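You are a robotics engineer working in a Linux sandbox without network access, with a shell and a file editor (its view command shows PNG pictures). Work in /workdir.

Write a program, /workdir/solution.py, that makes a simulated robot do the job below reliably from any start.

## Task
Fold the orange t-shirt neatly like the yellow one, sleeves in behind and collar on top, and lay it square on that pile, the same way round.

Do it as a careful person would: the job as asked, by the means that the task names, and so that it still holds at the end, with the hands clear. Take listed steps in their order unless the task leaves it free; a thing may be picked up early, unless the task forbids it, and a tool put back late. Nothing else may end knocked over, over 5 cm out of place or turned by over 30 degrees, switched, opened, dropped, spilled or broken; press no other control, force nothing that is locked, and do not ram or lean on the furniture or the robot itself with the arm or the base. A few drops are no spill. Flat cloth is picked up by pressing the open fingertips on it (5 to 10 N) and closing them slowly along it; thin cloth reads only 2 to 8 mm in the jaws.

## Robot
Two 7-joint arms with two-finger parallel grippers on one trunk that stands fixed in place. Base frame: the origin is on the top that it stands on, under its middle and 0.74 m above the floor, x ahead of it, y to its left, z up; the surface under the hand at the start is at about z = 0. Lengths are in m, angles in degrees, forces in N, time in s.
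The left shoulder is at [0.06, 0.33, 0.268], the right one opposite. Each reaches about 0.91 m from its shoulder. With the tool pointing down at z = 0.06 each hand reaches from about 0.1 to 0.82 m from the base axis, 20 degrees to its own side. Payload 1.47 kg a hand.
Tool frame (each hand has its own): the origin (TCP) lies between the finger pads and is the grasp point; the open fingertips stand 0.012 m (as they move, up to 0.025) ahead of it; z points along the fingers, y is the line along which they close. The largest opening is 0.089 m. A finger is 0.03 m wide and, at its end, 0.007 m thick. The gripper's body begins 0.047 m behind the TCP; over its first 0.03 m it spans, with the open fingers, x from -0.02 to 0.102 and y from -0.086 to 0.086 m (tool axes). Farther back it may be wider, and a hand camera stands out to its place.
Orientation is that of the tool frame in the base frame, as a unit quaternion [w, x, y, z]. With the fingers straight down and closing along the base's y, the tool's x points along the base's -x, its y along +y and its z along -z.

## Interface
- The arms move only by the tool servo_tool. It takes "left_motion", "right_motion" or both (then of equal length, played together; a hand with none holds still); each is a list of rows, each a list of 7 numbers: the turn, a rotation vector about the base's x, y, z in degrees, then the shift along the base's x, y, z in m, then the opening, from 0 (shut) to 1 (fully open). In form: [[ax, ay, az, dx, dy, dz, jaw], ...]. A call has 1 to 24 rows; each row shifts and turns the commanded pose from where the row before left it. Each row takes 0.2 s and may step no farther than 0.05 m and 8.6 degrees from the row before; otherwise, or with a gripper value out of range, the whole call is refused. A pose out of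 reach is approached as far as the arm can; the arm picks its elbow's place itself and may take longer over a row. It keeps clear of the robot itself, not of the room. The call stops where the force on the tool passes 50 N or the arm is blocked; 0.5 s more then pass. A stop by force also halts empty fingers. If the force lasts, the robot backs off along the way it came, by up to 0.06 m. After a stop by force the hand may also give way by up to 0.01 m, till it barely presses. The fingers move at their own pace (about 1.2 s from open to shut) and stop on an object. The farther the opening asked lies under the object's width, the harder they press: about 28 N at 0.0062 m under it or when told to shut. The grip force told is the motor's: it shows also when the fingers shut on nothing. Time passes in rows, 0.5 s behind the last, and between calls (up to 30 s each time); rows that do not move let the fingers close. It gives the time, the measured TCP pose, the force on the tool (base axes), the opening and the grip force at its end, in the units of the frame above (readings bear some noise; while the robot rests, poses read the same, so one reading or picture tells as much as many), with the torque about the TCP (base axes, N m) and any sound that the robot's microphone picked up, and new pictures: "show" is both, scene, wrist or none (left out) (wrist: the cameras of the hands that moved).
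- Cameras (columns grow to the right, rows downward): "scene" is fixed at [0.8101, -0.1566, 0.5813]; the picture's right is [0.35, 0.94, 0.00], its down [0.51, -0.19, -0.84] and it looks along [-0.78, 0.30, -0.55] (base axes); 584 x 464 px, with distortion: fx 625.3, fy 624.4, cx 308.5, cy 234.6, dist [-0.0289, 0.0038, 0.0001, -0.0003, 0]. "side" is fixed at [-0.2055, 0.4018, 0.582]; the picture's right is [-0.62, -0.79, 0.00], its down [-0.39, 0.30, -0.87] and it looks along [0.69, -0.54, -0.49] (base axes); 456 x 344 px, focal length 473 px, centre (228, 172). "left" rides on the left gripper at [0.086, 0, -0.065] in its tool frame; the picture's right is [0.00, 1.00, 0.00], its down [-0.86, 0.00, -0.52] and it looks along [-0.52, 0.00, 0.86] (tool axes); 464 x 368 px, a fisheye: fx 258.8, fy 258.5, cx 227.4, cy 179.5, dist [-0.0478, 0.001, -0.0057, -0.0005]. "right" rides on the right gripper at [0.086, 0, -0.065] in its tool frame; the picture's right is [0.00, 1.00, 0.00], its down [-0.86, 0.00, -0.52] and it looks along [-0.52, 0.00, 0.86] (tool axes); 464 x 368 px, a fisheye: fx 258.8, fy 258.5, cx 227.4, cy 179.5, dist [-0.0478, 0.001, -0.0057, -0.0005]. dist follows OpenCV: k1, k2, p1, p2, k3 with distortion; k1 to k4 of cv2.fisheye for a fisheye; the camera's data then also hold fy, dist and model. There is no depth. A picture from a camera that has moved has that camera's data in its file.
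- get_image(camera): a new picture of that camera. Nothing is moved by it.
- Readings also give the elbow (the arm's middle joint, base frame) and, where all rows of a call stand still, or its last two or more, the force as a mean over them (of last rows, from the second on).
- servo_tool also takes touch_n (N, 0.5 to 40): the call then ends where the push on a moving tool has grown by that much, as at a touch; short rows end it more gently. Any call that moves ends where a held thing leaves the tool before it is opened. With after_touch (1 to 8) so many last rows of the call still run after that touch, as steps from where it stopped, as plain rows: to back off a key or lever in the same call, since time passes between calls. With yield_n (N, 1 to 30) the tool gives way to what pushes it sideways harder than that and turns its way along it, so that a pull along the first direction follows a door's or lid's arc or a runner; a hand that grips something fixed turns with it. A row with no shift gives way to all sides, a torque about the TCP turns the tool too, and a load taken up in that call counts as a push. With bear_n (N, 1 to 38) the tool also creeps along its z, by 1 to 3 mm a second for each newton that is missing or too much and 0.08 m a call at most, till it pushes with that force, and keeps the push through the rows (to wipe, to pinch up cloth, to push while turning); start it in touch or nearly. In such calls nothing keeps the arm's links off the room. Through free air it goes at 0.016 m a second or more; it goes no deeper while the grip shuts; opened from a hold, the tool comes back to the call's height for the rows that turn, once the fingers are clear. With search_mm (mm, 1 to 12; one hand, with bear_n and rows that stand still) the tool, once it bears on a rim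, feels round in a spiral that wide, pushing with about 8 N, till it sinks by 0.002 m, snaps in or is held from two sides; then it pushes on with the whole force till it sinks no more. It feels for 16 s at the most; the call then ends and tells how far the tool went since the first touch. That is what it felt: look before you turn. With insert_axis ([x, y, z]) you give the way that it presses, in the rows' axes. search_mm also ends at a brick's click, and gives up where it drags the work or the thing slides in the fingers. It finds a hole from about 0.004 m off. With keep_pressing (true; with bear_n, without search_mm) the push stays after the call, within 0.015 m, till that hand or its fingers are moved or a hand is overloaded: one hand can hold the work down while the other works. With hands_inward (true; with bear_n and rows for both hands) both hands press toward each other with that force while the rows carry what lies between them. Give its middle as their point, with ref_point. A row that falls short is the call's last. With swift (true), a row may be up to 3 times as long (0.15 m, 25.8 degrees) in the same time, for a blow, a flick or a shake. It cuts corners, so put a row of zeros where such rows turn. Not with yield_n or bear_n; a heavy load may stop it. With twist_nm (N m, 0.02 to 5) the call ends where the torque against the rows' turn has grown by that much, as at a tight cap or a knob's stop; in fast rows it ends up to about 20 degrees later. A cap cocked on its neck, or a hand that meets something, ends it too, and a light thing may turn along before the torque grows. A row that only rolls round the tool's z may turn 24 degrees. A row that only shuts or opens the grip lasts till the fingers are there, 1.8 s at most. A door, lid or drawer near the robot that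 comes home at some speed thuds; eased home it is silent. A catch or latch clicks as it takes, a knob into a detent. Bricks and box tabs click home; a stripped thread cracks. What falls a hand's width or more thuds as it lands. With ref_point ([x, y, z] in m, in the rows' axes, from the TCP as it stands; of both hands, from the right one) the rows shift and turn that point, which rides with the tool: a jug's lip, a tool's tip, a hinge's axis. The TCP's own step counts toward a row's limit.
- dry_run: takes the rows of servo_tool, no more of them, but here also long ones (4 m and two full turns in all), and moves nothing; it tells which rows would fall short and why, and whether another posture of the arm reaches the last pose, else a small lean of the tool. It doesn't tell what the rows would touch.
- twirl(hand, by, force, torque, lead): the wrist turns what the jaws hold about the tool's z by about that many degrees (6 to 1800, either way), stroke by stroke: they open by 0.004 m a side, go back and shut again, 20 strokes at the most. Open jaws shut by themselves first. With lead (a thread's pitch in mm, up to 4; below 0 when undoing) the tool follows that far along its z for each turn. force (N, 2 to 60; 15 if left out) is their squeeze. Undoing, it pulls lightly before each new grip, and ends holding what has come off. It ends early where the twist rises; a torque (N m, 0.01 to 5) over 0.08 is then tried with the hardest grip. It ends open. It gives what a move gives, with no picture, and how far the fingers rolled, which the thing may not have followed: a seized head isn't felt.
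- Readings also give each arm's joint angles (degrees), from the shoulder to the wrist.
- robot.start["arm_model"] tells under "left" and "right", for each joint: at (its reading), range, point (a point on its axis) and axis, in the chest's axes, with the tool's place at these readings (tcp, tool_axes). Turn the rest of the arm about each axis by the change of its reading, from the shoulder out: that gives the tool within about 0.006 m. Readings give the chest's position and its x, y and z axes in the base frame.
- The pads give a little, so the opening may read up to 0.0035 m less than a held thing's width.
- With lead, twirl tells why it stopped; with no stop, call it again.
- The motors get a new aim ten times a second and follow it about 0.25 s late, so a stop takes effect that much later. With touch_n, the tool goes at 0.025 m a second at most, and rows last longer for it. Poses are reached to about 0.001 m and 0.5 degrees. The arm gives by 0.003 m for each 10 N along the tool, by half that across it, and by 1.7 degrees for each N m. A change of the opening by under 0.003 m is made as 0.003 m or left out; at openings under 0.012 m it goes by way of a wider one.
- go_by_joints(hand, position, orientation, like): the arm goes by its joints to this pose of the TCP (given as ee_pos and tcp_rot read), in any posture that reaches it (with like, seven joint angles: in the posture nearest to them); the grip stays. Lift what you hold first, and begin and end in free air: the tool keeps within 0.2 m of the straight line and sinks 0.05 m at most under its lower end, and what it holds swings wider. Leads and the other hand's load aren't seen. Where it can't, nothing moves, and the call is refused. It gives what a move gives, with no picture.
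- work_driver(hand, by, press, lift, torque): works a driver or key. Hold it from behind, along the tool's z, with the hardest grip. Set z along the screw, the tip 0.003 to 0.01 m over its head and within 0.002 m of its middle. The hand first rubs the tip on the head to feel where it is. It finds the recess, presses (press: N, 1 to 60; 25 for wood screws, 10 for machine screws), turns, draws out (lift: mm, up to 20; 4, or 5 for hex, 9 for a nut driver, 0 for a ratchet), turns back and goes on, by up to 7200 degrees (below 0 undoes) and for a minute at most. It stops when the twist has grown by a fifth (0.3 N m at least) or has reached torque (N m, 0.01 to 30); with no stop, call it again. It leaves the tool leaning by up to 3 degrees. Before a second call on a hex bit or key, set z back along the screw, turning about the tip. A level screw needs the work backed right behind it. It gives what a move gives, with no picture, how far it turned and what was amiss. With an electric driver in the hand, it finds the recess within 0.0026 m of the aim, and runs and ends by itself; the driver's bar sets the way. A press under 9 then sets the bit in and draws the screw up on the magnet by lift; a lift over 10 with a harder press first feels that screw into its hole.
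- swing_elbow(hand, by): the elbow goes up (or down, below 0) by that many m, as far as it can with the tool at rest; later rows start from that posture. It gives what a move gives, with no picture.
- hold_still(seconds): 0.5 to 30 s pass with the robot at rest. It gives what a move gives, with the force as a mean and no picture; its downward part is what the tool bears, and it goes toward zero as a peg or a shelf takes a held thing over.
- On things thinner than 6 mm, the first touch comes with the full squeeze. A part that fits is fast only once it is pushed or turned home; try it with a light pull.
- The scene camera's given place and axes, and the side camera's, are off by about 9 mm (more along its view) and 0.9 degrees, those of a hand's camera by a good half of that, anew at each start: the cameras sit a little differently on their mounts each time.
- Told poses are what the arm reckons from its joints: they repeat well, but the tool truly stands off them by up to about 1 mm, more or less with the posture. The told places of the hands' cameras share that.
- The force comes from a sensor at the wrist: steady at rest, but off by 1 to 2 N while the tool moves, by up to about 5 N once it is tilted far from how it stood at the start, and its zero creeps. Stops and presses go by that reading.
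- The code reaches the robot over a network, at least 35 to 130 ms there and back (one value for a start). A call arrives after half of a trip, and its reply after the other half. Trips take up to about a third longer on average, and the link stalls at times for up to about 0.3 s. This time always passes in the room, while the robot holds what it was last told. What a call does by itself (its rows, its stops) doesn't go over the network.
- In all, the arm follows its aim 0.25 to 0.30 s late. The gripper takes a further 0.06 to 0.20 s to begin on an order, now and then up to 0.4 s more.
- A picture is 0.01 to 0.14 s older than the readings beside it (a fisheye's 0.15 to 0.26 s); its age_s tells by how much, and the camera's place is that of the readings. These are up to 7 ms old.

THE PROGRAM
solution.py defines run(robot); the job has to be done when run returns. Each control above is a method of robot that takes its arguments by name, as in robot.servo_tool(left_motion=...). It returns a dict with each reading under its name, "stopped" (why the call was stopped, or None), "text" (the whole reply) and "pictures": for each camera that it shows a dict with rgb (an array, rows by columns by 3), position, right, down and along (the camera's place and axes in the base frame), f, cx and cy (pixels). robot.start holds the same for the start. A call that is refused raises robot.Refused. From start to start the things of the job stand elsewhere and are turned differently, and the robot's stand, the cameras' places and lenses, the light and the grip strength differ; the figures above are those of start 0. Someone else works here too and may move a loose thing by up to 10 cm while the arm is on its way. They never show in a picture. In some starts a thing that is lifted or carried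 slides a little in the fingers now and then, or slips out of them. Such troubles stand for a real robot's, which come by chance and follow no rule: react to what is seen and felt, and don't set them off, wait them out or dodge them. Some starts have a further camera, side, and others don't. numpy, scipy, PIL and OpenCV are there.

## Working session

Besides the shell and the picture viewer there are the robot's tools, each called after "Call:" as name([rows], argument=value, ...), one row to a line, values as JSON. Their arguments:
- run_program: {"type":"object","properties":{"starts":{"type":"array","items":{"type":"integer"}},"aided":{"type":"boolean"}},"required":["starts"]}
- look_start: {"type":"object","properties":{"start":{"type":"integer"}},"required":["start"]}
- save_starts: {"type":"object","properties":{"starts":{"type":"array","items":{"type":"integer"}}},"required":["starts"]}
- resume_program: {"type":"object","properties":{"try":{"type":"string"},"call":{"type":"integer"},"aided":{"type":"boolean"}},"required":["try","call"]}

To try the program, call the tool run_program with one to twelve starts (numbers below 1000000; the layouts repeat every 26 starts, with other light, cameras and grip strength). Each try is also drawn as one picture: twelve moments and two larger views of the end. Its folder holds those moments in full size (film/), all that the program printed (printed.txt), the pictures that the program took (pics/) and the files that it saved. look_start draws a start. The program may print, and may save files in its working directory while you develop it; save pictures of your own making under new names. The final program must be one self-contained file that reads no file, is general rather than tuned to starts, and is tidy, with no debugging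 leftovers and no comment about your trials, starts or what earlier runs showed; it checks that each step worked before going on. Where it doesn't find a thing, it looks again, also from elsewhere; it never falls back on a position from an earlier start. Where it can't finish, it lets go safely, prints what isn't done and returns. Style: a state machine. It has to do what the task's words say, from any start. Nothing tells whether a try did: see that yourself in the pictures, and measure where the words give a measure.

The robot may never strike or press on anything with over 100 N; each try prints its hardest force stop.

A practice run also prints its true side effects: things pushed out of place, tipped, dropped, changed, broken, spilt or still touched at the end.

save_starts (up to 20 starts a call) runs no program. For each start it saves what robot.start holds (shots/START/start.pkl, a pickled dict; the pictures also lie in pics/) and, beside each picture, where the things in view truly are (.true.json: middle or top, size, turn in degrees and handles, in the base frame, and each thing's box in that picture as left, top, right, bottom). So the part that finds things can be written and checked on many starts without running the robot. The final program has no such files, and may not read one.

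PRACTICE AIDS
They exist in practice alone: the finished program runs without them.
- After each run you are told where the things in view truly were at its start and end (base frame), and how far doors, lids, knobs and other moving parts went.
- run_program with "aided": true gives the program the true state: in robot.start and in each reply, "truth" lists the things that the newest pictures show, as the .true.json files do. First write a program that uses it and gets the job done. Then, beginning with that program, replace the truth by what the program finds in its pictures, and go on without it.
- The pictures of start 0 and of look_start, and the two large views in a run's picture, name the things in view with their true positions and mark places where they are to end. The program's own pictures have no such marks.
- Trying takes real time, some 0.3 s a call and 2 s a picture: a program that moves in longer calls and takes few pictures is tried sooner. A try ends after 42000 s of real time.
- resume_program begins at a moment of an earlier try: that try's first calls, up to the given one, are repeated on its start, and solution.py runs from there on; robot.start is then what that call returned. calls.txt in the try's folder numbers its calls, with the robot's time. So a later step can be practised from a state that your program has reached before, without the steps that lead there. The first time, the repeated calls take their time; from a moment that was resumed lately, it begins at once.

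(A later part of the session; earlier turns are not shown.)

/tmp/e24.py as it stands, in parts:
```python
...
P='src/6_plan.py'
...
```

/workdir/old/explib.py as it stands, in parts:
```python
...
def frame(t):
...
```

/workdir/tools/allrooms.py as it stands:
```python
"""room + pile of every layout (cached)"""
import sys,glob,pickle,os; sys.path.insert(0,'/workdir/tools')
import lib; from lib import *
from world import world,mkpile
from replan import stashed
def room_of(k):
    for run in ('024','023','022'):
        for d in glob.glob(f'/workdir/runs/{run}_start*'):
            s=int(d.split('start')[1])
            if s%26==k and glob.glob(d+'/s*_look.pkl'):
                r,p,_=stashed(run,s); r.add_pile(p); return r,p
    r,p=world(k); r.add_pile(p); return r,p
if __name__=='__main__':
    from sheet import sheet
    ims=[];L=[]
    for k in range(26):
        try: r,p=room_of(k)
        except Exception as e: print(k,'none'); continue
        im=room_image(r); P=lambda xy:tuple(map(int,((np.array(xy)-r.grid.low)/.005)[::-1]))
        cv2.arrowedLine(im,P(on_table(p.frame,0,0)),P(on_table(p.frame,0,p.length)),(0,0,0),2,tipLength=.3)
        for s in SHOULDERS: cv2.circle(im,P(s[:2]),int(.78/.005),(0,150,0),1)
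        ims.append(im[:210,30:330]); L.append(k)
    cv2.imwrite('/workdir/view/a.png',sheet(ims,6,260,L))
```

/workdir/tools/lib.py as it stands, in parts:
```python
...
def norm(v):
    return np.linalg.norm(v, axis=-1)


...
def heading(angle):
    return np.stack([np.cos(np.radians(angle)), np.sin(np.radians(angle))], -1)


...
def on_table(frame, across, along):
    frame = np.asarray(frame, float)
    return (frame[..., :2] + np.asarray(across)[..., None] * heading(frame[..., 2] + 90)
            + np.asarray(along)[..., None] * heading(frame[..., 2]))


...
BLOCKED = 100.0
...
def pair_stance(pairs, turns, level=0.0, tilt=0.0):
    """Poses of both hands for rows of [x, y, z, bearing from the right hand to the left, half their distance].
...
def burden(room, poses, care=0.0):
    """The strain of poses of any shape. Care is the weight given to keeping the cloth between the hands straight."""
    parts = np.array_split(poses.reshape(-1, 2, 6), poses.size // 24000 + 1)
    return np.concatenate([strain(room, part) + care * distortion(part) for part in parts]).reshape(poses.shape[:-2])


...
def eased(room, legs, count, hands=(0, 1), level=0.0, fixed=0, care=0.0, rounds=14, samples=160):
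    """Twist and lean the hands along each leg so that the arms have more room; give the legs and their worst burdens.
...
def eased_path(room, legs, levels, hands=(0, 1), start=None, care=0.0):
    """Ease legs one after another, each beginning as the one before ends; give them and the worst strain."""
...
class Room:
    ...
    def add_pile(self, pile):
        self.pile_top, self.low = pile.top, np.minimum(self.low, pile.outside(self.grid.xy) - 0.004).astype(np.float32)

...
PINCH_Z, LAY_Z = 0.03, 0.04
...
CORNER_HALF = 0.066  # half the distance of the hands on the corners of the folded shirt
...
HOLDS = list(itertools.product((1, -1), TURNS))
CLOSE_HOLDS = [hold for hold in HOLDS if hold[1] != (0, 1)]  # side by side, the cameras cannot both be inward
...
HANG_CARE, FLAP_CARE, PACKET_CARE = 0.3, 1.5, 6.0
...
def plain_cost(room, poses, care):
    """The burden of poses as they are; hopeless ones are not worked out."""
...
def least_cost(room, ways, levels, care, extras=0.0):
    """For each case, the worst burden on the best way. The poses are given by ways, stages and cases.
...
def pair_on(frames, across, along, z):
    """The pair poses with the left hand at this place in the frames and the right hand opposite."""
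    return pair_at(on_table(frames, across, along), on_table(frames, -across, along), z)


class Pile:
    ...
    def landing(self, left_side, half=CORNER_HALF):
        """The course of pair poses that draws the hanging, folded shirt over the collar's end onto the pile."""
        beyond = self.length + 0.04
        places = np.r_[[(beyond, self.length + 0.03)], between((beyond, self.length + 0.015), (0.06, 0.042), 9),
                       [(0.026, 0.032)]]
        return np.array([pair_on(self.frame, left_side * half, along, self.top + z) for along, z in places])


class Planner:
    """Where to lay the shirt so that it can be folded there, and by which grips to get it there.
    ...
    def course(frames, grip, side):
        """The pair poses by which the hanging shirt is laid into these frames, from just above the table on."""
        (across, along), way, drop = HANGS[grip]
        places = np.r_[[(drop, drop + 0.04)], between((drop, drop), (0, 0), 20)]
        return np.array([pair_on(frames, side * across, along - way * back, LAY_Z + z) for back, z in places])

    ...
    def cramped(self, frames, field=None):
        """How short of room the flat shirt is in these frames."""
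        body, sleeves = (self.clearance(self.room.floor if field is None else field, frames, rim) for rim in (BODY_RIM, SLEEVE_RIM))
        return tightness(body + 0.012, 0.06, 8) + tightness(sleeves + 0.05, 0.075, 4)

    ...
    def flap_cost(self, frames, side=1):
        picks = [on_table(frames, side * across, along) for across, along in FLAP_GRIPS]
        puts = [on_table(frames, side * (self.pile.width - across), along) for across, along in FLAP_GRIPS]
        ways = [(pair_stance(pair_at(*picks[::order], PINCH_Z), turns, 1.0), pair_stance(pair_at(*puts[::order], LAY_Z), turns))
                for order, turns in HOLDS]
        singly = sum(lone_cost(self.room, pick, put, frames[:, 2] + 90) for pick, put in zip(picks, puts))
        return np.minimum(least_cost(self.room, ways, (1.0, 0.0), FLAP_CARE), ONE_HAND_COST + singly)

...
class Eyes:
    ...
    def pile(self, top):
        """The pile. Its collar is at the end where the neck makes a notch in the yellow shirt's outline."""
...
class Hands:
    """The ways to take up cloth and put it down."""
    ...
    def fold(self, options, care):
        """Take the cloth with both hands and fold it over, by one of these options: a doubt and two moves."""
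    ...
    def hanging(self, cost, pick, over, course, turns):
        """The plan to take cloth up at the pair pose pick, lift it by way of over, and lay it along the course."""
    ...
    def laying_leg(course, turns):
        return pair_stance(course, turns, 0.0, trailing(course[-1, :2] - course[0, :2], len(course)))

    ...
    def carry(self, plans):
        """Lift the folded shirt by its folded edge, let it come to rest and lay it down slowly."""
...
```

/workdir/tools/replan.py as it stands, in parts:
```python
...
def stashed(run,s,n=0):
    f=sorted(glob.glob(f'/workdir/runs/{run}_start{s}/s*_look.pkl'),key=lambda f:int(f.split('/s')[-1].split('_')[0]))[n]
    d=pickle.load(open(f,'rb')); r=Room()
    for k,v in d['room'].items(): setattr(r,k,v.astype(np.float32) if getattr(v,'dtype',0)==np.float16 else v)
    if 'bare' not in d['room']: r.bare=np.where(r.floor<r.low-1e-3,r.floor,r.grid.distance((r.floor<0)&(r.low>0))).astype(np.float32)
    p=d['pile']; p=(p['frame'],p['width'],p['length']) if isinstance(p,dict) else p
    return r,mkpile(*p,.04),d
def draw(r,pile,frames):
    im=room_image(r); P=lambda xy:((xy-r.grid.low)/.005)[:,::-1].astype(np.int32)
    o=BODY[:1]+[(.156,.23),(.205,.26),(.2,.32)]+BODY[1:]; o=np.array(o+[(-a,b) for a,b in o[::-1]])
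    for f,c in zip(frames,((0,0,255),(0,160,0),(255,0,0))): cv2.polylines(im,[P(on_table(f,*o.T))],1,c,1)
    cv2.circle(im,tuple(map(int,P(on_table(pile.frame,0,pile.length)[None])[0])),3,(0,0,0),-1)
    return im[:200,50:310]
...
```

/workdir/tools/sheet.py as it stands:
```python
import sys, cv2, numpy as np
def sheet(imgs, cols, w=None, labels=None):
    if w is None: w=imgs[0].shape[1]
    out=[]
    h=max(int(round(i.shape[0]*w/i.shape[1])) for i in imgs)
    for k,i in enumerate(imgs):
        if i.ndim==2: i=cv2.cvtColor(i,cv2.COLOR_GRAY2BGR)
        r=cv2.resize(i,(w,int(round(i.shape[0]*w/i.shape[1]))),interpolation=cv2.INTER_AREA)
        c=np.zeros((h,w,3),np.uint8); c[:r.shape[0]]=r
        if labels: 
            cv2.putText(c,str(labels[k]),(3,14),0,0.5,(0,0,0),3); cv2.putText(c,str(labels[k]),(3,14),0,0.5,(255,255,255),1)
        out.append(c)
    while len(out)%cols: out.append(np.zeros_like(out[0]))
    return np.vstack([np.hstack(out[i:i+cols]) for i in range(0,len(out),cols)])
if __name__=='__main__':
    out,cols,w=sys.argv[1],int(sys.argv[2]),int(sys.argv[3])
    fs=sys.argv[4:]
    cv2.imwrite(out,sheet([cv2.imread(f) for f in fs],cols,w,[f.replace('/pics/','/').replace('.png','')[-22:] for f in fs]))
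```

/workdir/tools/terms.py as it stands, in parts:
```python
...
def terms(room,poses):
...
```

View /workdir/view/a.png

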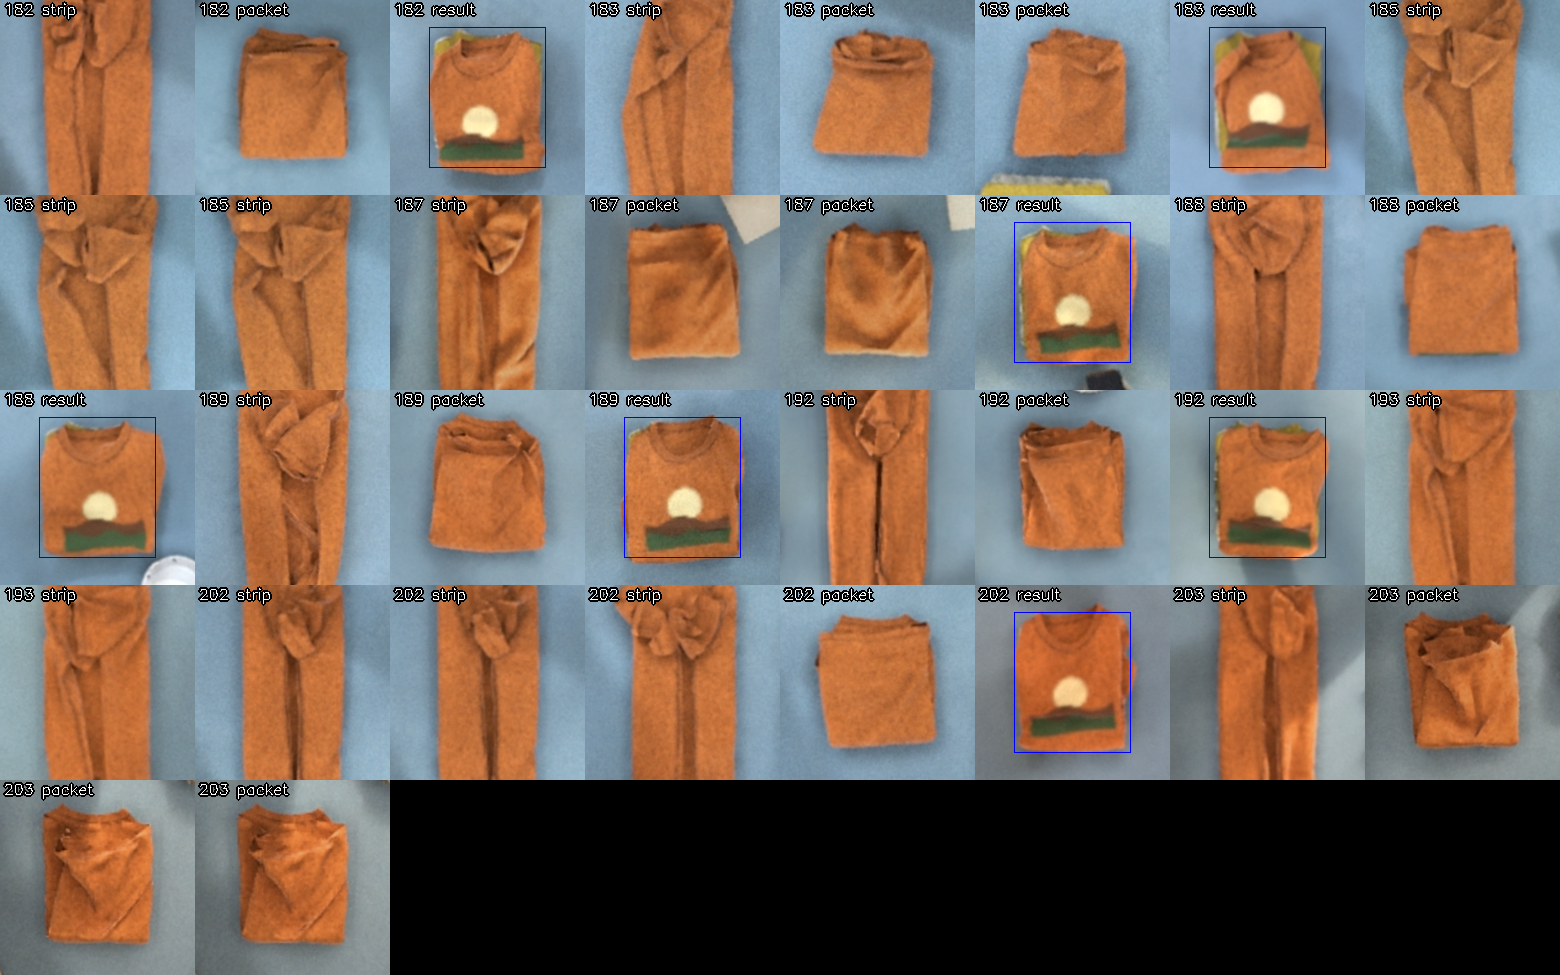

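```bash
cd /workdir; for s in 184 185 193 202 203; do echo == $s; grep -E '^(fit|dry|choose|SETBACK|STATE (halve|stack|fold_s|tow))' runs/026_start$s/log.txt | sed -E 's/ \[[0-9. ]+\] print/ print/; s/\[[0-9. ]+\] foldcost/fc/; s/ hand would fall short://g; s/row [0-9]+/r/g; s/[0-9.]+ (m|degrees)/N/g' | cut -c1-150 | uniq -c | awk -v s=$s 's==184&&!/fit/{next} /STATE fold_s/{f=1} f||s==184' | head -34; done
```

```text
== 184
      1 fit [ 0.179 -0.168 87.016] [0.994 0.983] 0.229 0.271 print False fc 27.532
      1 fit [ 0.323  0.045 83.908] [0.94  0.997] 0.444 0.809 print False fc 32.114
      1 fit [ 0.307  0.1   19.839] [0.973 0.994] 0.386 0.687 print True fc 200.0
      1 fit [  0.473   0.252 238.075] [0.94  0.968] 0.421 0.813 print False fc 12.686
      1 fit [  0.403   0.275 241.787] [0.994 0.94 ] 0.448 0.751 print True fc 7.1
      1 fit [ 0.223 -0.026 41.934] [0.94  1.006] 0.557 0.842 print True fc 136.965
      1 fit [  0.452   0.264 238.249] [0.971 0.986] 0.828 0.968 print False fc 10.827
      1 fit [  0.434   0.264 241.327] [0.988 0.991] 0.882 0.973 print False fc 6.099
== 185
      1 STATE fold_side 440.9
      1 choose [[0, 105], [0, 106], [0, 108], [5, 105], [5, 105], [5, 105], [5, 106], [5, 108]]
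      1 choose [[5, 108], [12, 103], [12, 105], [12, 106]]
      1 choose [[7, 111], [7, 111], [7, 2], [8, 2]]
      1 SETBACK stopped in r (left hand): the held thing left the tool; the commanded pose is now the measured one
      1 STATE fold_side 473.3
      1 choose [[0, 106], [0, 106], [0, 109], [5, 106], [5, 106], [5, 107], [5, 107], [5, 109]]
      1 choose [[5, 109], [12, 105], [12, 106], [12, 107]]
      1 choose [[7, 120], [7, 120], [7, 2], [8, 2]]
      1 STATE fold_sleeve 515.4
      1 choose [[0, 0]]
      1 STATE fold_side 547.9
      1 choose [[0, 2], [0, 2], [0, 2], [0, 2], [5, 2]]
      1 STATE halve 582.4
      1 choose [[0, 118], [0, 111]]
      1 SETBACK the arms cannot make this move
      1 STATE halve 585.2
      1 STATE tow_strip 587.2
      1 choose [[31, 0]]
      1 STATE halve 601.3
      1 choose [[0, 129], [0, 129], [0, 13], [0, 109]]
      1 SETBACK the cloth slipped from the fingers
      1 STATE halve 638.4
      1 choose [[0, 126], [0, 131], [0, 13], [0, 110]]
      1 SETBACK the fingers caught no cloth
      1 STATE halve 686.3
      1 choose [[0, 128], [0, 135], [0, 113], [0, 116]]
      1 SETBACK the arms cannot make this move
      1 STATE halve 701.2
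      1 STATE tow_strip 704.2
      1 choose [[36, 0]]
      1 SETBACK the fingers caught no cloth
      1 STATE halve 718.4
      1 STATE tow_strip 722.7
== 193
      1 STATE fold_side 298.6
      1 choose [[0, 1]]
      1 STATE fold_sleeve 321.9
      1 choose [[0, 0]]
      1 STATE fold_side 347.5
      1 choose [[0, 5], [0, 5], [0, 6], [5, 4]]
      1 STATE halve 385.1
      1 choose [[0, 8], [0, 7], [0, 7], [0, 7]]
      1 dry right r, 12, 13, 14, 15, 16, 17, 18, 19 (r: the arm would meet the other arm; short by N and N; another posture of the arm reaches the last pose)
      1 dry right r, 10, 11, 12, 13, 14, 15, 16 (r: the arm would meet the other arm; short by N and N; another posture of the arm reaches the last pose)
      1 dry right r, 10, 11, 12, 13, 14, 15, 16, 17 (r: the arm would meet the other arm; short by N and N; another posture of the arm reaches the last pose)
      1 dry right r, 10, 11, 12, 13, 14, 15, 16 (r: the arm would meet the other arm; short by N and N; another posture of the arm reaches the last pose)
      1 SETBACK the arms cannot make this move
      1 STATE halve 425.0
      1 choose [[0, 8], [0, 7], [0, 7], [0, 7]]
      1 dry right r, 12, 13, 14, 15, 16, 17, 18, 19 (r: the arm would meet the other arm; short by N and N; another posture of the arm reaches the last pose)
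      1 dry right r, 10, 11, 12, 13, 14, 15, 16 (r: the arm would meet the other arm; short by N and N; another posture of the arm reaches the last pose)
      1 dry right r, 10, 11, 12, 13, 14, 15, 16, 17 (r: the arm would meet the other arm; short by N and N; another posture of the arm reaches the last pose)
      1 dry right r, 10, 11, 12, 13, 14, 15, 16 (r: the arm would meet the other arm; short by N and N; another posture of the arm reaches the last pose)
      1 SETBACK the arms cannot make this move
      1 fit [  0.154   0.426 361.965] [0.986 1.06 ] 0.354 0.538 print False fc 48.464
      1 choose [[116, 151], [117, 173], [117, 5], [119, 106], [119, 133], [121, 137]]
      1 dry right r, 6, 7 (r: the arm would meet the other arm; short by N and N; another posture of the arm reaches the last pose)
      1 dry right r, 16 (r: the arm would meet the other arm; short by N and N; another posture of the arm reaches the last pose)
      1 fit [ 0.471  0.112 67.384] [0.966 1.034] 0.41 0.502 print False fc 200.0
      1 choose [[66, 5], [66, 2], [67, 105]]
      1 fit [ 0.433  0.161 91.21 ] [0.955 0.978] 0.704 0.947 print True fc 38.849
      1 choose [[46, 8], [46, 391], [47, 6], [57, 3]]
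      1 fit [  0.585   0.121 151.924] [1.006 1.058] 0.861 0.975 print False fc 186.206
== 202
      1 STATE fold_side 200.1
      1 choose [[0, 1]]
      1 STATE fold_side 229.3
      1 choose [[0, 4], [0, 4], [0, 4], [0, 4], [5, 3]]
      1 dry right r (r: the arm would meet the robot's body; short by N and N; another posture of the arm reaches the last pose)
      1 dry right r, 9, 10, 11, 12, 14 (r: the arm would meet the other arm; short by N and N; another posture of the arm reaches the last pose)
      1 dry right r, 9, 10, 15 (r: the arm would meet the other arm; short by N and N; another posture of the arm reaches the last pose)
      1 dry right r, 9, 14 (r: the arm would meet the other arm; short by N and N; another posture of the arm reaches the last pose)
      1 STATE halve 265.6
      1 choose [[0, 130]]
      1 SETBACK the arms cannot make this move
      1 STATE halve 273.9
      1 choose [[0, 130]]
      1 SETBACK the arms cannot make this move
      1 fit [  0.472   0.312 233.075] [0.942 1.013] 0.337 0.563 print False fc 120.736
      1 choose [[93, 108], [93, 2], [95, 2]]
      1 fit [ 0.214  0.225 35.762] [1.04  0.992] 0.174 0.441 print False fc 147.946
      1 choose [[65, 106], [68, 139], [68, 106], [71, 2]]
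      1 fit [  0.424   0.34  223.378] [0.982 0.946] 0.722 0.964 print True fc 155.553
      1 choose [[43, 1]]
      1 fit [ 0.23  -0.004 60.455] [0.954 1.011] 0.77 0.951 print False fc 149.27
      1 choose [[67, 126], [69, 1]]
      1 fit [ 0.223 -0.008 60.731] [0.98  1.027] 0.837 0.973 print False fc 167.705
      1 choose [[55, 123], [57, 113], [57, 111], [58, 112], [59, 2], [59, 2], [59, 111]]
      1 SETBACK the fingers caught no cloth
      1 fit [ 0.223 -0.007 61.127] [0.99  1.022] 0.831 0.972 print False fc 152.451
      1 choose [[43, 110], [43, 125], [45, 3], [46, 112], [46, 2]]
      1 fit [ 0.343 -0.053 91.368] [0.995 1.021] 0.88 0.978 print False fc 21.033
      1 STATE fold_side 613.2
      1 choose [[0, 111], [0, 108], [5, 4], [5, 4], [5, 8], [5, 7], [12, 4]]
      1 STATE fold_side 643.5
      1 choose [[0, 2]]
      1 STATE halve 676.2
      1 choose [[0, 3], [0, 3], [0, 3], [0, 6]]
== 203
      1 STATE fold_side 440.6
      1 choose [[0, 4], [0, 3], [0, 3], [0, 5], [5, 3]]
      1 STATE fold_side 478.6
      1 choose [[0, 8], [0, 8], [0, 10], [5, 7], [5, 7], [0, 11], [5, 10], [12, 6]]
      1 dry right r, 10, 11, 12, 13, 14, 15, 16, 17 (r: the arm would meet the other arm; short by N and N; another posture of the arm reaches the last pose)
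      1 dry right r, 11, 12, 13, 14 (r: the arm would meet the other arm; short by N and N; another posture of the arm reaches the last pose)
      1 dry right r, 10, 11, 12, 13 (r: the arm would meet the other arm; short by N and N; another posture of the arm reaches the last pose)
      1 dry right r, 11, 12, 13, 14 (r: the arm would meet the other arm; short by N and N; another posture of the arm reaches the last pose)
      1 dry right r, 10, 11, 12 (r: the arm would meet the other arm; short by N and N; another posture of the arm reaches the last pose)
      1 dry right r, 11, 12, 13, 14 (r: the arm would meet the other arm; short by N and N; another posture of the arm reaches the last pose)
      1 dry right r, 10, 11, 12, 13 (r: the arm would meet the other arm; short by N and N; another posture of the arm reaches the last pose)
      1 dry right r, 11, 12, 13, 14 (r: the arm would meet the other arm; short by N and N; another posture of the arm reaches the last pose)
      1 dry right r, 10, 11, 12, 13, 14, 15, 16 (r: the arm would meet the other arm; short by N and N; another posture of the arm reaches the last pose)
      1 dry right r, 11, 12, 13, 14 (r: the arm would meet the other arm; short by N and N; another posture of the arm reaches the last pose)
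      1 dry right r, 10, 11, 12, 13, 14, 15, 16, 17 (r: the arm would meet the other arm; short by N and N; another posture of the arm reaches the last pose)
      1 dry right r, 11, 12, 13, 14 (r: the arm would meet the other arm; short by N and N; another posture of the arm reaches the last pose)
      1 dry right r, 10, 11, 12, 13, 14 (r: the arm would meet the other arm; short by N and N; another posture of the arm reaches the last pose)
      1 dry right r, 11, 12, 13, 14 (r: the arm would meet the other arm; short by N and N; another posture of the arm reaches the last pose)
      1 dry right r, 10, 11, 12, 13, 14, 15, 16, 17 (r: the arm would meet the other arm; short by N and N; another posture of the arm reaches the last pose)
      1 dry right r, 11, 12, 13, 14 (r: the arm would meet the other arm; short by N and N; another posture of the arm reaches the last pose)
      1 dry right r, 10, 11, 12, 13 (r: the arm would meet the other arm; short by N and N; another posture of the arm reaches the last pose)
      1 dry right r, 11, 12, 13, 14 (r: the arm would meet the other arm; short by N and N; another posture of the arm reaches the last pose)
      1 dry right r, 10, 11, 12, 13, 14, 15, 16, 17 (r: the arm would meet the other arm; short by N and N; another posture of the arm reaches the last pose)
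      1 dry right r, 11, 12, 13, 14 (r: the arm would meet the other arm; short by N and N; another posture of the arm reaches the last pose)
      1 dry right r, 10, 11, 12, 13, 14, 15 (r: the arm would meet the other arm; short by N and N; another posture of the arm reaches the last pose)
      1 dry right r, 11, 12, 13, 14 (r: the arm would meet the other arm; short by N and N; another posture of the arm reaches the last pose)
      1 dry right r, 10, 11, 12, 13 (r: the arm would meet the other arm; short by N and N; another posture of the arm reaches the last pose)
      1 dry right r, 11, 12, 13, 14 (r: the arm would meet the other arm; short by N and N; another posture of the arm reaches the last pose)
      1 dry right r, 10, 11, 12, 13, 14, 15, 16, 17 (r: the arm would meet the other arm; short by N and N; another posture of the arm reaches the last pose)
      1 dry right r, 11, 12, 13, 14 (r: the arm would meet the other arm; short by N and N; another posture of the arm reaches the last pose)
      1 dry right r, 12, 13, 14, 15 (r: the arm would meet the other arm; short by N and N; another posture of the arm reaches the last pose)
      1 dry right r, 11, 12, 13, 14 (r: the arm would meet the other arm; short by N and N; another posture of the arm reaches the last pose)
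      1 dry right r, 12, 13, 14, 15 (r: the arm would meet the other arm; short by N and N; another posture of the arm reaches the last pose)
      1 dry right r, 11, 12, 13, 14 (r: the arm would meet the other arm; short by N and N; another posture of the arm reaches the last pose)
```

```bash
cd /workdir; cat tools/terms.py tools/replan.py; ls runs/026_start202/*.pkl; head -c 1500 runs/026_start202/calls.txt; ls runs/026_start202 | grep -v '^[ks][0-9]'
```

```text
import sys; sys.path.insert(0,'/workdir/tools')
from lib import *
def terms(room,poses):
    out={}; B=[]
    for hand in (0,1):
        p=poses[:,hand]; balls,span=arm_balls(hand,p); B.append(balls); low,high=WRIST_RANGE[hand]; o=p[:,:2]-SHOULDERS[hand,:2]; turn=p[:,3]-bearing(o); n=len(HAND_BALLS); h='LR'[hand]
        out.update({h+'far':UPPER_ARM+FOREARM-.008-span,h+'near':span-LEAST_REACH,h+'rad':norm(o)-np.interp(abs((p[:,4:]*heading(bearing(o)+90)).sum(-1)),(0,15),LEAST_RADIUS),h+'wrist':np.minimum(turn-low,high-turn)/1000,
          h+'post':ball_gap(balls,RADII,POST_BALLS)-.005,h+'othercol':ball_gap(balls,RADII,COLUMN_BALLS[1-hand])-.005,h+'col':ball_gap(balls[:,:n],RADII[:n],COLUMN_BALLS[hand])-.005,h+'tall':room.tall_gap(balls,BARE_RADII)-.005,h+'low':room.low_gap(balls,BARE_RADII)})
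    g=ball_gaps(B[0],RADII,B[1],RADII); a=len(HAND_BALLS)+1
    out['arms']=g.min((1,2)); out['elbow']=np.minimum(g[:,a:].min((1,2)),g[:,:,a:].min((1,2)))-.015
    return ' '.join(f'{k}@{v.argmin()}={v.min()*1000:.0f}' for k,v in out.items() if v.min()<.006)
"""replan.py RUN start[:n]...: planner's best places from a stashed room"""
import sys,glob,pickle,time; sys.path.insert(0,'/workdir/tools')
import lib; from lib import *
from world import mkpile
from sheet import sheet
def stashed(run,s,n=0):
    f=sorted(glob.glob(f'/workdir/runs/{run}_start{s}/s*_look.pkl'),key=lambda f:int(f.split('/s')[-1].split('_')[0]))[n]
    d=pickle.load(open(f,'rb')); r=Room()
    for k,v in d['room'].items(): setattr(r,k,v.astype(np.float32) if getattr(v,'dtype',0)==np.float16 else v)
    if 'bare' not in d['room']: r.bare=np.where(r.floor<r.low-1e-3,r.floor,r.grid.distance((r.floor<0)&(r.low>0))).astype(np.float32)
    p=d['pile']; p=(p['frame'],p['width'],p['length']) if isinstance(p,dict) else p
    return r,mkpile(*p,.04),d
def draw(r,pile,frames):
    im=room_image(r); P=lambda xy:((xy-r.grid.low)/.005)[:,::-1].astype(np.int32)
    o=BODY[:1]+[(.156,.23),(.205,.26),(.2,.32)]+BODY[1:]; o=np.array(o+[(-a,b) for a,b in o[::-1]])
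    for f,c in zip(frames,((0,0,255),(0,160,0),(255,0,0))): cv2.polylines(im,[P(on_table(f,*o.T))],1,c,1)
    cv2.circle(im,tuple(map(int,P(on_table(pile.frame,0,pile.length)[None])[0])),3,(0,0,0),-1)
    return im[:200,50:310]
if __name__=='__main__':
  ims=[];L=[]
  for a in sys.argv[2:]:
    s,n=(a.split(':')+['0'])[:2]; r,pile,d=stashed(sys.argv[1],s,int(n)); t=time.time(); p=Planner(r,pile)
    lay=np.min([p.lay['hem',a,b] for a,b in HOLDS],0); tot=lay+p.fold; b=list(p.best_places(tot,3))
    print(s,'n',len(p.frames),'ok',(tot<100).sum(),'land',{k:round(v) for k,v in p.landings.items() if v<100},*[f"| {p.frames[i].round(2).tolist()} lay {lay[i]:.0f} fold {p.fold[i]:.0f}" for i in b],'%.0fs'%(time.time()-t))
    ims.append(draw(r,pile,p.frames[b])); L.append(s)
  cv2.imwrite('/workdir/view/a.png',sheet(ims,5,310,L))
runs/026_start202/s05_look.pkl
runs/026_start202/s08_look.pkl
runs/026_start202/s11_look.pkl
runs/026_start202/s12_flap.pkl
runs/026_start202/s13_flap.pkl
runs/026_start202/s14_strip.pkl
runs/026_start202/s15_strip.pkl
runs/026_start202/s18_look.pkl
runs/026_start202/s21_look.pkl
runs/026_start202/s24_look.pkl
runs/026_start202/s27_look.pkl
runs/026_start202/s30_look.pkl
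runs/026_start202/s33_look.pkl
runs/026_start202/s36_look.pkl
runs/026_start202/s37_flap.pkl
runs/026_start202/s38_flap.pkl
runs/026_start202/s39_strip.pkl
runs/026_start202/s42_packet.pkl
runs/026_start202/s43_result.pkl
1 1.1 s servo_tool
2 1.2 s dry_run
3 5.6 s servo_tool
4 8.5 s go_by_joints
5 11.7 s go_by_joints
6 11.8 s dry_run
7 14.2 s servo_tool
8 14.3 s get_image
9 14.4 s get_image
10 14.5 s dry_run
11 16.4 s servo_tool
12 16.5 s get_image
13 16.5 s get_image
14 16.7 s dry_run
15 19.6 s servo_tool
16 19.6 s get_image
17 19.7 s dry_run
18 21.6 s servo_tool
19 21.6 s get_image
20 21.8 s dry_run
21 24.3 s servo_tool
22 24.4 s get_image
23 24.7 s dry_run
24 27.9 s servo_tool
25 27.9 s get_image
26 28.1 s dry_run
27 30.4 s servo_tool
28 30.5 s get_image
29 30.6 s dry_run
30 32.4 s servo_tool
31 32.5 s get_image
32 33.0 s dry_run
33 35.5 s servo_tool
34 35.6 s get_image
35 35.7 s get_image
36 35.8 s dry_run
37 37.8 s servo_tool
38 37.9 s get_image
39 38.0 s get_image
40 38.3 s dry_run
41 38.4 s dry_run
42 41.0 s servo_tool
43 42.6 s servo_tool
44 48.0 s servo_tool
45 52.2 s servo_tool
46 53.5 s servo_tool
47 53.6 s dry_run
48 55.7 s servo_tool
49 55.8 s get_image
50 55.9 s get_image
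51 56.1 s dry_run
52 57.9 s servo_tool
53 57.9 s get_image
54 58.0 s get_image
55 58.3 s dry_run
56 60.5 s servo_tool
57 60.5 s get_image
58 90.6 s dry_run
59 93.8 s servo_tool
60 93.9 s get_image
61 94.9 s dry_run
62 97.7 s servo_tool
63 100.9 s go_by_joints
64 101.0 s dry_run
65 101.1 s dry_run
66 104.7 s servo_tool
67 107.4 s servo_tool
68 114.2 s servo_tool
69 117.4 s servo_tool
70 121.1 s servo_tool
71 121.9 s servo_tool
72 122.3 s dry_run
73 125.5 s servo_tool
74 127.9 s servo_tool
75 129.3 s servo_tool
76calls.txt
film
film.png
log.txt
pics
printed.txt
solution.py
```

```bash
cd /workdir; cat > tools/why.py <<'E'
"""why.py RUN start:kind:n : why halve / stack plans are blocked in the model"""
import sys; sys.path.insert(0,'/workdir/tools')
import lib; from lib import *
from replan import stashed
from terms import terms
class Grab(Exception): pass
def plans_of(room,call):
    e=type('E',(),{'room':room}); h=Hands(None,e); got={}
    def c(plans,care=0,**k): got['p']=list(plans); got['care']=care; raise Grab
    h.choose=c
    try: call(h)
    except Grab: pass
    return got['p'],got['care']
def show(room,plans,care,n=4):
    for p in plans[:n]:
        path,w=eased_path(room,p[1],p[2],care=care); P=np.concatenate(path)
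        print('  %.0f'%w,[len(l) for l in path],P[0,:,3].round(),terms(room,P))
def halve(room,frame):
    across=np.array([.066,-.066]); a,b=(on_table(frame,across,u) for u in (.008,.37))
    return plans_of(room,lambda h:h.fold([(0,[(np.r_[s,PINCH_Z+.002],np.r_[e,.05],.135) for s,e in zip(a,b)])],PACKET_CARE/2))
def stack(room,pile,frame,half=.071):
    def call(h):
        plans=[]
        for side,turns in CLOSE_HOLDS:
            pick=pair_on(frame,side*half,.016,PINCH_Z+.006); course=pile.landing(-side,half)
            plans.append(h.hanging(0,pick,pair_on(frame,side*half,.09,course[0,2]),course,turns))
        h.carry(plans)
    return plans_of(room,call)
if __name__=='__main__':
    for s,f in ((202,[.405,.356,243.5]),(185,[.472,.284,236.9]),(193,[.157,.358,2.7])):
        r,p,_=stashed('026',s); r.add_pile(p); print(s); show(r,*halve(r,np.array(f)))
    for s,f in ((203,[.338,.127,190.6]),(203,[.437,.224,208]),(183,[.614,.173,281])):
        r,p,_=stashed('026',s); r.add_pile(p); print(s,p.frame); show(r,*stack(r,p,np.array(f)))
E
OMP_NUM_THREADS=1 python tools/why.py; grep -A400 -m1 'STATE stack' runs/026_start203/log.txt | grep -E '^(choose|dry|hang)' | cut -c1-230 | head -8;  grep -A400 -m1 'STATE stack' runs/026_start183/log.txt | grep -E '^(choose|dry|hang)' | cut -c1-200 | head -5
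```

```text
202
  121 [3, 13] [178. 384.] Rfar@6=0 arms@4=-3
  131 [3, 13] [182. 200.] Rfar@6=-0 arms@4=-8
185
  113 [3, 13] [ -7. 360.] Lwrist@2=0 Rfar@4=-1 arms@4=0
  118 [3, 13] [ -7. 174.] Lwrist@0=1 Rtall@4=-4
  111 [3, 13] [150. 355.] arms@6=-3
193
  7 [3, 13] [ 91. 114.] Lrad@0=4
  7 [3, 13] [270. 277.] Lrad@0=4
  7 [3, 13] [ 92. 276.] Lrad@0=4
  7 [3, 13] [270. 113.] Lrad@0=4
203 [  0.25745926   0.54262774 -73.46781956]
203 [  0.25745926   0.54262774 -73.46781956]
183 [  0.3075146    0.30066269 261.43555037]
  142 [3, 13, 11] [192. 203.] Lwrist@17=-1 arms@24=1
choose [[0, 311], [0, 311], [0, 311]]
choose [[19, 0]]
choose [[18, 0]]
choose [[20, 0]]
choose [[23, 0]]
choose [[21, 0]]
choose [[0, 2], [0, 141], [0, 141]]
hang packet pick [0.439 0.201 0.421 0.065] start [  0.268   0.039   0.295 171.468   0.068] end [  0.304   0.275   0.073 171.468   0.068] (0, 0)
```

```bash
cd /workdir; cat > /tmp/land.py <<'E'
import sys; sys.path.insert(0,'/workdir/tools')
from lib import *
from allrooms import room_of
from terms import terms
for k in range(26):
    r,pile=room_of(k)
    ways=[(s,t) for s,t in CLOSE_HOLDS if abs(pile.landing(s)[0,3]-90)<140]
    legs=np.array([pair_stance(pile.landing(s),t) for s,t in ways]); L,c=eased(r,legs,2,care=PACKET_CARE,samples=60); b=c.argmin()
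    print(k,pile.frame.round(2),np.sort(c)[:3].round(),terms(r,L[b]) if c[b]>12 else '')
E
OMP_NUM_THREADS=1 python /tmp/land.py; ls runs | sed 's/_start.*//' | uniq -c | tr '\n' ' '; ls -d runs/01[0-4]*
```

```text
0 [ 0.29 -0.39 19.93] [1. 4. 5.] 
1 [  0.31   0.3  260.74] [2. 2. 2.] 
2 [ 0.17 -0.43  4.36] [2. 5. 5.] 
3 [ 0.17 -0.3  10.9 ] [2. 6. 6.] 
4 [  0.08  -0.47 -30.03] [205. 205. 205.] Lfar@0=-29
5 [  0.09   0.04 -10.32] [3. 7. 7.] 
6 [ 0.14 -0.19 -2.57] [3. 4. 6.] 
7 [  0.48   0.41 213.74] [1. 1. 1.] 
8 [ 0.24 -0.49 12.82] [1. 5. 5.] 
9 [ 0.28 -0.29  0.12] [1. 2. 2.] 
10 [ 0.16 -0.22 31.74] [1. 3. 3.] 
11 [  0.12  -0.   -16.  ] [1. 6. 6.] 
12 [ 0.16 -0.22 31.07] [1. 3. 3.] 
13 [4.9000e-01 1.2000e-01 1.7239e+02] [1. 3. 3.] 
14 [ 0.3  -0.28 45.  ] [1. 2. 2.] 
15 [  0.28  -0.05 -23.  ] [1. 2. 2.] 
16 [  0.44   0.42 170.85] [4. 6. 6.] 
17 [ 0.14 -0.19 21.  ] [2. 5. 5.] 
18 [4.80e-01 1.40e-01 1.91e+02] [1. 1. 1.] 
19 [ 0.31 -0.32 37.15] [1. 2. 3.] 
20 [ 0.26 -0.21 12.  ] [1. 3. 4.] 
21 [  0.26   0.54 -77.  ] [ 4.  5. 10.] 
22 [  0.27   0.44 -84.  ] [4. 4. 8.] 
23 [  0.19  -0.29 -28.62] [2. 2. 3.] 
24 [ 0.26 -0.29 14.91] [1. 4. 5.] 
25 [ 0.17 -0.3  19.69] [2. 4. 4.] 
      1 003       3 004      12 005      11 006       9 007       1 008       1 009       1 010       1 011       1 012       1 013       1 014       1 015      12 016      12 017       1 018      12 019      12 020       1 021      12 022      12 023      12 024      12 025      11 026 runs/010_start4
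runs/011_start4
runs/012_start4
runs/013_start4
runs/014_start4
```

```bash
cd /workdir; grep -E '^pile|^felt' runs/026_start203/log.txt | cut -c1-150 | tail -n 8; cat > /tmp/l2.py <<'E'
import sys; sys.path.insert(0,'/workdir/tools')
from lib import *
from replan import stashed
from terms import terms
r,pile,_=stashed('026',203,-1); r.add_pile(pile); print(pile.frame)
for half in (.062,.066,.071):
  for s,t in CLOSE_HOLDS:
    if abs(pile.landing(s)[0,3]-90)<140:
        leg=Hands.laying_leg(pile.landing(s,half),t); L,c=eased(r,leg[None],2,care=PACKET_CARE,samples=60)
        if c[0]<300: print(half,s,t,c.round(),burden(r,leg).max().round(),terms(r,L[0]), pile.landing(s,half)[-1])
for f in ([.338,.127,190.6],[.437,.224,208],[.573,.11,157]):
  print(f)
  for s,t in CLOSE_HOLDS:
    pk=pair_on(np.array(f),s*.071,.016,.036); c=pile.landing(-s,.071)
    a=least_cost(r,[[pair_stance(pk,t,1.0)]],(1,),PACKET_CARE)[0]; b=least_cost(r,[[Hands.laying_leg(c,t)[-1:]]],(0,),PACKET_CARE)[0]
    if min(a,b)<100: print('  ',s,t,pk[3].round(),c[0,3].round(),a.round(),b.round())
E
OMP_NUM_THREADS=1 python /tmp/l2.py
```

```text
pile [0.29  0.437] -74.357 0.183 0.216 z 0.04 ends [  0 103] fill 0.987 [0.01  0.003 0.003 0.003]
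pile [0.29  0.436] -73.928 0.183 0.215 z 0.04 ends [  3 110] fill 0.987 [0.011 0.004 0.003 0.004]
pile [0.29  0.436] -73.688 0.182 0.214 z 0.04 ends [ 10 100] fill 0.982 [0.01  0.003 0.004 0.004]
pile [0.29  0.435] -72.916 0.183 0.212 z 0.04 ends [ 12 114] fill 0.982 [0.011 0.002 0.007 0.005]
pile [0.29  0.437] -73.887 0.183 0.216 z 0.04 ends [ 0 96] fill 0.985 [0.009 0.003 0.003 0.004]
pile [0.29  0.436] -73.236 0.182 0.213 z 0.04 ends [ 17 109] fill 0.981 [0.011 0.003 0.005 0.005]
pile [0.29  0.437] -74.042 0.182 0.215 z 0.04 ends [  0 112] fill 0.985 [0.01  0.004 0.003 0.004]
pile [0.29  0.436] -73.652 0.182 0.214 z 0.04 ends [  8 115] fill 0.985 [0.011 0.003 0.004 0.005]
[  0.25896093   0.54347317 -74.34991263]
0.062 1 (1, 0) [214.] 828.0 Rfar@10=3 Rwrist@10=-23 Rlow@10=2 [ 0.26597474  0.51843707  0.072      15.65008737  0.062     ]
0.062 1 (1, 1) [5.] 569.0 arms@8=4 [ 0.26597474  0.51843707  0.072      15.65008737  0.062     ]
0.062 1 (1, 2) [4.] 559.0  [ 0.26597474  0.51843707  0.072      15.65008737  0.062     ]
0.062 1 (0, 0) [244.] 930.0 Lwrist@10=3 Rwrist@10=-31 Rothercol@8=6 Rlow@10=0 [ 0.26597474  0.51843707  0.072      15.65008737  0.062     ]
0.062 1 (0, 2) [9.] 647.0 Lwrist@10=1 [ 0.26597474  0.51843707  0.072      15.65008737  0.062     ]
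0.062 -1 (1, 0) [197.] 352.0 Lwrist@1=-2 Rfar@10=-27 Rlow@10=5 arms@5=-4 [2.65974736e-01 5.18437069e-01 7.20000000e-02 1.95650087e+02
 6.20000000e-02]
0.062 -1 (1, 1) [202.] 469.0 Lwrist@1=-0 Rfar@10=-27 Rlow@10=1 arms@6=-2 [2.65974736e-01 5.18437069e-01 7.20000000e-02 1.95650087e+02
 6.20000000e-02]
0.062 -1 (0, 0) [198.] 200.0 Rfar@10=-27 Rlow@10=6 arms@5=-4 [2.65974736e-01 5.18437069e-01 7.20000000e-02 1.95650087e+02
 6.20000000e-02]
0.062 -1 (-1, 0) [206.] 201.0 Lwrist@10=0 Lcol@5=-0 Rfar@10=-27 Rlow@10=5 [2.65974736e-01 5.18437069e-01 7.20000000e-02 1.95650087e+02
 6.20000000e-02]
0.062 -1 (-1, 1) [212.] 471.0 Lwrist@10=3 Lcol@5=-12 Rfar@10=-28 Rlow@10=2 arms@10=1 [2.65974736e-01 5.18437069e-01 7.20000000e-02 1.95650087e+02
 6.20000000e-02]
0.066 1 (1, 0) [223.] 843.0 Rwrist@10=-26 Rlow@10=0 [ 0.26597474  0.51843707  0.072      15.65008737  0.066     ]
0.066 1 (1, 1) [5.] 579.0  [ 0.26597474  0.51843707  0.072      15.65008737  0.066     ]
0.066 1 (1, 2) [4.] 560.0  [ 0.26597474  0.51843707  0.072      15.65008737  0.066     ]
0.066 1 (0, 0) [229.] 932.0 Lwrist@10=2 Rwrist@10=-26 Rlow@10=1 [ 0.26597474  0.51843707  0.072      15.65008737  0.066     ]
0.066 1 (0, 2) [9.] 648.0 Lwrist@10=1 Rothercol@5=1 [ 0.26597474  0.51843707  0.072      15.65008737  0.066     ]
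0.066 -1 (1, 0) [204.] 352.0 Lwrist@1=-2 Rfar@10=-29 Rlow@10=5 arms@4=-1 [2.65974736e-01 5.18437069e-01 7.20000000e-02 1.95650087e+02
 6.60000000e-02]
0.066 -1 (1, 1) [208.] 468.0 Lwrist@1=-1 Rfar@10=-29 Rlow@10=3 arms@9=-1 [2.65974736e-01 5.18437069e-01 7.20000000e-02 1.95650087e+02
 6.60000000e-02]
0.066 -1 (0, 0) [205.] 207.0 Rfar@10=-29 Rlow@10=5 arms@5=-4 [2.65974736e-01 5.18437069e-01 7.20000000e-02 1.95650087e+02
 6.60000000e-02]
0.066 -1 (-1, 0) [213.] 208.0 Lwrist@10=0 Lcol@5=-1 Rfar@10=-29 Rlow@10=5 [2.65974736e-01 5.18437069e-01 7.20000000e-02 1.95650087e+02
 6.60000000e-02]
0.066 -1 (-1, 1) [218.] 471.0 Lwrist@10=1 Lcol@5=-14 Rfar@10=-29 Rlow@10=3 arms@10=0 [2.65974736e-01 5.18437069e-01 7.20000000e-02 1.95650087e+02
 6.60000000e-02]
0.071 1 (1, 0) [215.] 862.0 Rwrist@10=-23 Rlow@10=1 [ 0.26597474  0.51843707  0.072      15.65008737  0.071     ]
0.071 1 (1, 1) [4.] 592.0  [ 0.26597474  0.51843707  0.072      15.65008737  0.071     ]
0.071 1 (1, 2) [4.] 578.0  [ 0.26597474  0.51843707  0.072      15.65008737  0.071     ]
0.071 1 (0, 0) [221.] 933.0 Lwrist@10=0 Rwrist@10=-24 Rothercol@9=3 Rlow@10=0 [ 0.26597474  0.51843707  0.072      15.65008737  0.071     ]
0.071 1 (0, 2) [9.] 648.0 Lwrist@10=0 Rothercol@6=4 [ 0.26597474  0.51843707  0.072      15.65008737  0.071     ]
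0.071 -1 (1, 0) [213.] 352.0 Lwrist@1=-2 Rfar@10=-31 Rlow@10=5 arms@4=-2 [2.65974736e-01 5.18437069e-01 7.20000000e-02 1.95650087e+02
 7.10000000e-02]
0.071 -1 (1, 1) [215.] 464.0 Lwrist@1=-1 Rfar@10=-32 Rlow@10=3 arms@9=1 [2.65974736e-01 5.18437069e-01 7.20000000e-02 1.95650087e+02
 7.10000000e-02]
0.071 -1 (0, 0) [214.] 215.0 Rfar@10=-31 Rlow@10=5 arms@5=-1 [2.65974736e-01 5.18437069e-01 7.20000000e-02 1.95650087e+02
 7.10000000e-02]
0.071 -1 (-1, 0) [222.] 318.0 Lwrist@10=0 Lcol@5=-2 Rfar@10=-31 Rlow@10=6 [2.65974736e-01 5.18437069e-01 7.20000000e-02 1.95650087e+02
 7.10000000e-02]
0.071 -1 (-1, 1) [225.] 567.0 Lwrist@10=1 Lcol@5=-16 Rfar@10=-32 Rlow@10=3 arms@10=0 [2.65974736e-01 5.18437069e-01 7.20000000e-02 1.95650087e+02
 7.10000000e-02]
[0.338, 0.127, 190.6]
   -1 (1, 0) 101.0 16.0 2.0 900.0
   -1 (1, 1) 101.0 16.0 3.0 367.0
   -1 (0, 0) 101.0 16.0 6.0 900.0
[0.437, 0.224, 208]
   -1 (1, 0) 118.0 16.0 3.0 900.0
   -1 (1, 1) 118.0 16.0 3.0 367.0
   -1 (0, 0) 118.0 16.0 4.0 900.0
[0.573, 0.11, 157]
   -1 (1, 0) 67.0 16.0 8.0 900.0
```

```bash
cd /workdir; cat > /tmp/gen.py <<'E'
import sys,time; sys.path.insert(0,'/workdir/tools')
import lib; from lib import *
from allrooms import room_of
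from replan import draw
from sheet import sheet
def generous(room, ways, levels, care, extras=0.0):
    poses = np.swapaxes(ways, 0, 1)
    costs = plain_cost(room, poses, care)
    totals = costs.max(0) + extras
    doubtful = (totals.min(0) >= BLOCKED) & (totals < 8.9 * BLOCKED) & (totals.argsort(0).argsort(0) < 6)
    for cost, stage, level in zip(costs, poses, levels):
        rows = doubtful & (cost >= BLOCKED)
        if rows.any():
            cost[rows] = 2 + eased(room, stage[rows, None], 1, level=level, care=care, rounds=8, samples=40)[1]
            doubtful &= cost < BLOCKED
    return (costs.max(0) + extras).min(0)
def one(a):
    k,g=a
    r,pile=room_of(k); p=Planner.__new__(Planner); p.room,p.pile=r,pile
    old=lib.least_cost
    if g: lib.least_cost=generous
    t=time.time()
    m=np.mgrid[0.2:0.7:0.025,-0.45:0.46:0.025,0:360:15].reshape(3,-1).T; F=np.c_[m[:,:2]-.21*heading(m[:,2]),m[:,2]]; F=F[p.cramped(F)<100]
    F=F[np.argsort(p.cramped(F)+8*norm(on_table(F,0,.21)-(.35,0)))[:500]]
    lay=lib.least_cost(r,[[pair_stance(q,t_) for q in p.course(F,'hem',s)[[-1,-4,1,12]]] for s,t_ in HOLDS],[0.]*4,HANG_CARE)<100
    G=F[lay]; fa=p.flap_cost(G); fb=p.flap_cost(G,-1)
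    ways=[[pair_stance(pair_on(G,s*CORNER_HALF,u,LAY_Z),t_,l) for u,l in((.008,1.),(.37,0.))] for s,t_ in CLOSE_HOLDS]; h=lib.least_cost(r,ways,(1.,0.),3)
    ok=(fa<100)&(fb<100); dirs=lambda m:{int(a):int(n) for a,n in zip(*np.unique(G[m,2],return_counts=True))}
    print(k,g,'room',len(F),'lay',lay.sum(),dirs(lay[lay]),'flaps',ok.sum(),'2h',((fa<10)&(fb<10)).sum(),'halve',(h<100).sum(),'all',dirs(ok&(h<100)),'%.0fs'%(time.time()-t),flush=True)
    lib.least_cost=old
    return draw(r,pile,G[np.argsort(np.minimum(fa,100)+np.minimum(fb,100)+np.minimum(h,100))[:3]])
if __name__=='__main__':
    from multiprocessing import Pool
    K=[(k,g) for k in (14,22,1,21,11,19) for g in (0,1)]
    with Pool(2) as P: ims=P.map(one,K,1)
    cv2.imwrite('/workdir/view/a.png',sheet(ims[1::2],3,480,[k for k,_ in K[1::2]]))
E
OMP_NUM_THREADS=1 python /tmp/gen.py
```

```text
14 0 room 73 lay 13 {0: 1, 15: 5, 120: 6, 285: 1} flaps 1 2h 0 halve 3 all {} 1s
22 0 room 500 lay 31 {285: 8, 300: 9, 315: 5, 330: 4, 345: 5} flaps 27 2h 0 halve 0 all {} 1s
14 1 room 73 lay 35 {0: 1, 15: 5, 105: 4, 120: 7, 135: 1, 285: 2, 300: 5, 315: 10} flaps 4 2h 2 halve 11 all {300: 2, 315: 1} 7s
22 1 room 500 lay 43 {90: 1, 105: 2, 120: 3, 255: 1, 270: 5, 285: 8, 300: 9, 315: 5, 330: 4, 345: 5} flaps 32 2h 0 halve 1 all {} 6s
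1 0 room 500 lay 106 {0: 13, 90: 2, 105: 20, 120: 16, 285: 26, 300: 12, 315: 2, 330: 2, 345: 13} flaps 14 2h 0 halve 18 all {285: 6} 2s
21 0 room 500 lay 57 {0: 4, 15: 22, 30: 4, 195: 1, 285: 3, 315: 8, 330: 9, 345: 6} flaps 11 2h 4 halve 9 all {} 2s
21 1 room 500 lay 75 {0: 4, 15: 22, 30: 6, 90: 4, 105: 2, 195: 4, 255: 2, 270: 5, 285: 3, 315: 8, 330: 9, 345: 6} flaps 25 2h 10 halve 18 all {195: 3} 11s
11 0 room 500 lay 108 {0: 20, 15: 12, 75: 1, 150: 1, 165: 6, 180: 19, 195: 7, 225: 1, 285: 1, 300: 9, 315: 2, 330: 9, 345: 20} flaps 71 2h 1 halve 82 all {0: 17, 15: 8, 150: 1, 180: 6, 195: 1, 300: 1, 330: 3, 345: 17} 1s
1 1 room 500 lay 191 {0: 13, 75: 9, 90: 21, 105: 27, 120: 20, 225: 1, 240: 7, 255: 12, 270: 22, 285: 30, 300: 12, 315: 2, 330: 2, 345: 13} flaps 26 2h 0 halve 68 all {75: 2, 105: 2, 255: 1, 270: 1, 285: 8} 26s
19 0 room 263 lay 109 {0: 9, 15: 10, 30: 1, 45: 3, 60: 2, 75: 1, 105: 3, 120: 13, 135: 5, 210: 1, 225: 5, 240: 3, 255: 3, 270: 4, 285: 11, 300: 18, 315: 15, 345: 2} flaps 23 2h 21 halve 79 all {60: 1, 75: 1, 270: 1, 285: 5, 300: 12, 315: 1} 2s
11 1 room 500 lay 211 {0: 20, 15: 12, 75: 2, 90: 6, 105: 8, 120: 4, 135: 5, 150: 7, 165: 14, 180: 20, 195: 7, 225: 1, 255: 2, 270: 11, 285: 21, 300: 25, 315: 15, 330: 11, 345: 20} flaps 127 2h 30 halve 139 all {0: 18, 15: 8, 75: 1, 90: 3, 105: 4, 120: 3, 150: 3, 165: 3, 180: 6, 195: 1, 255: 1, 285: 4, 300: 4, 330: 4, 345: 17} 16s
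19 1 room 263 lay 134 {0: 9, 15: 10, 30: 1, 45: 4, 60: 3, 75: 1, 90: 5, 105: 12, 120: 15, 135: 7, 210: 1, 225: 7, 240: 3, 255: 3, 270: 5, 285: 12, 300: 18, 315: 16, 345: 2} flaps 28 2h 24 halve 105 all {60: 1, 75: 1, 90: 1, 105: 2, 270: 1, 285: 6, 300: 14, 315: 1} 23s
```

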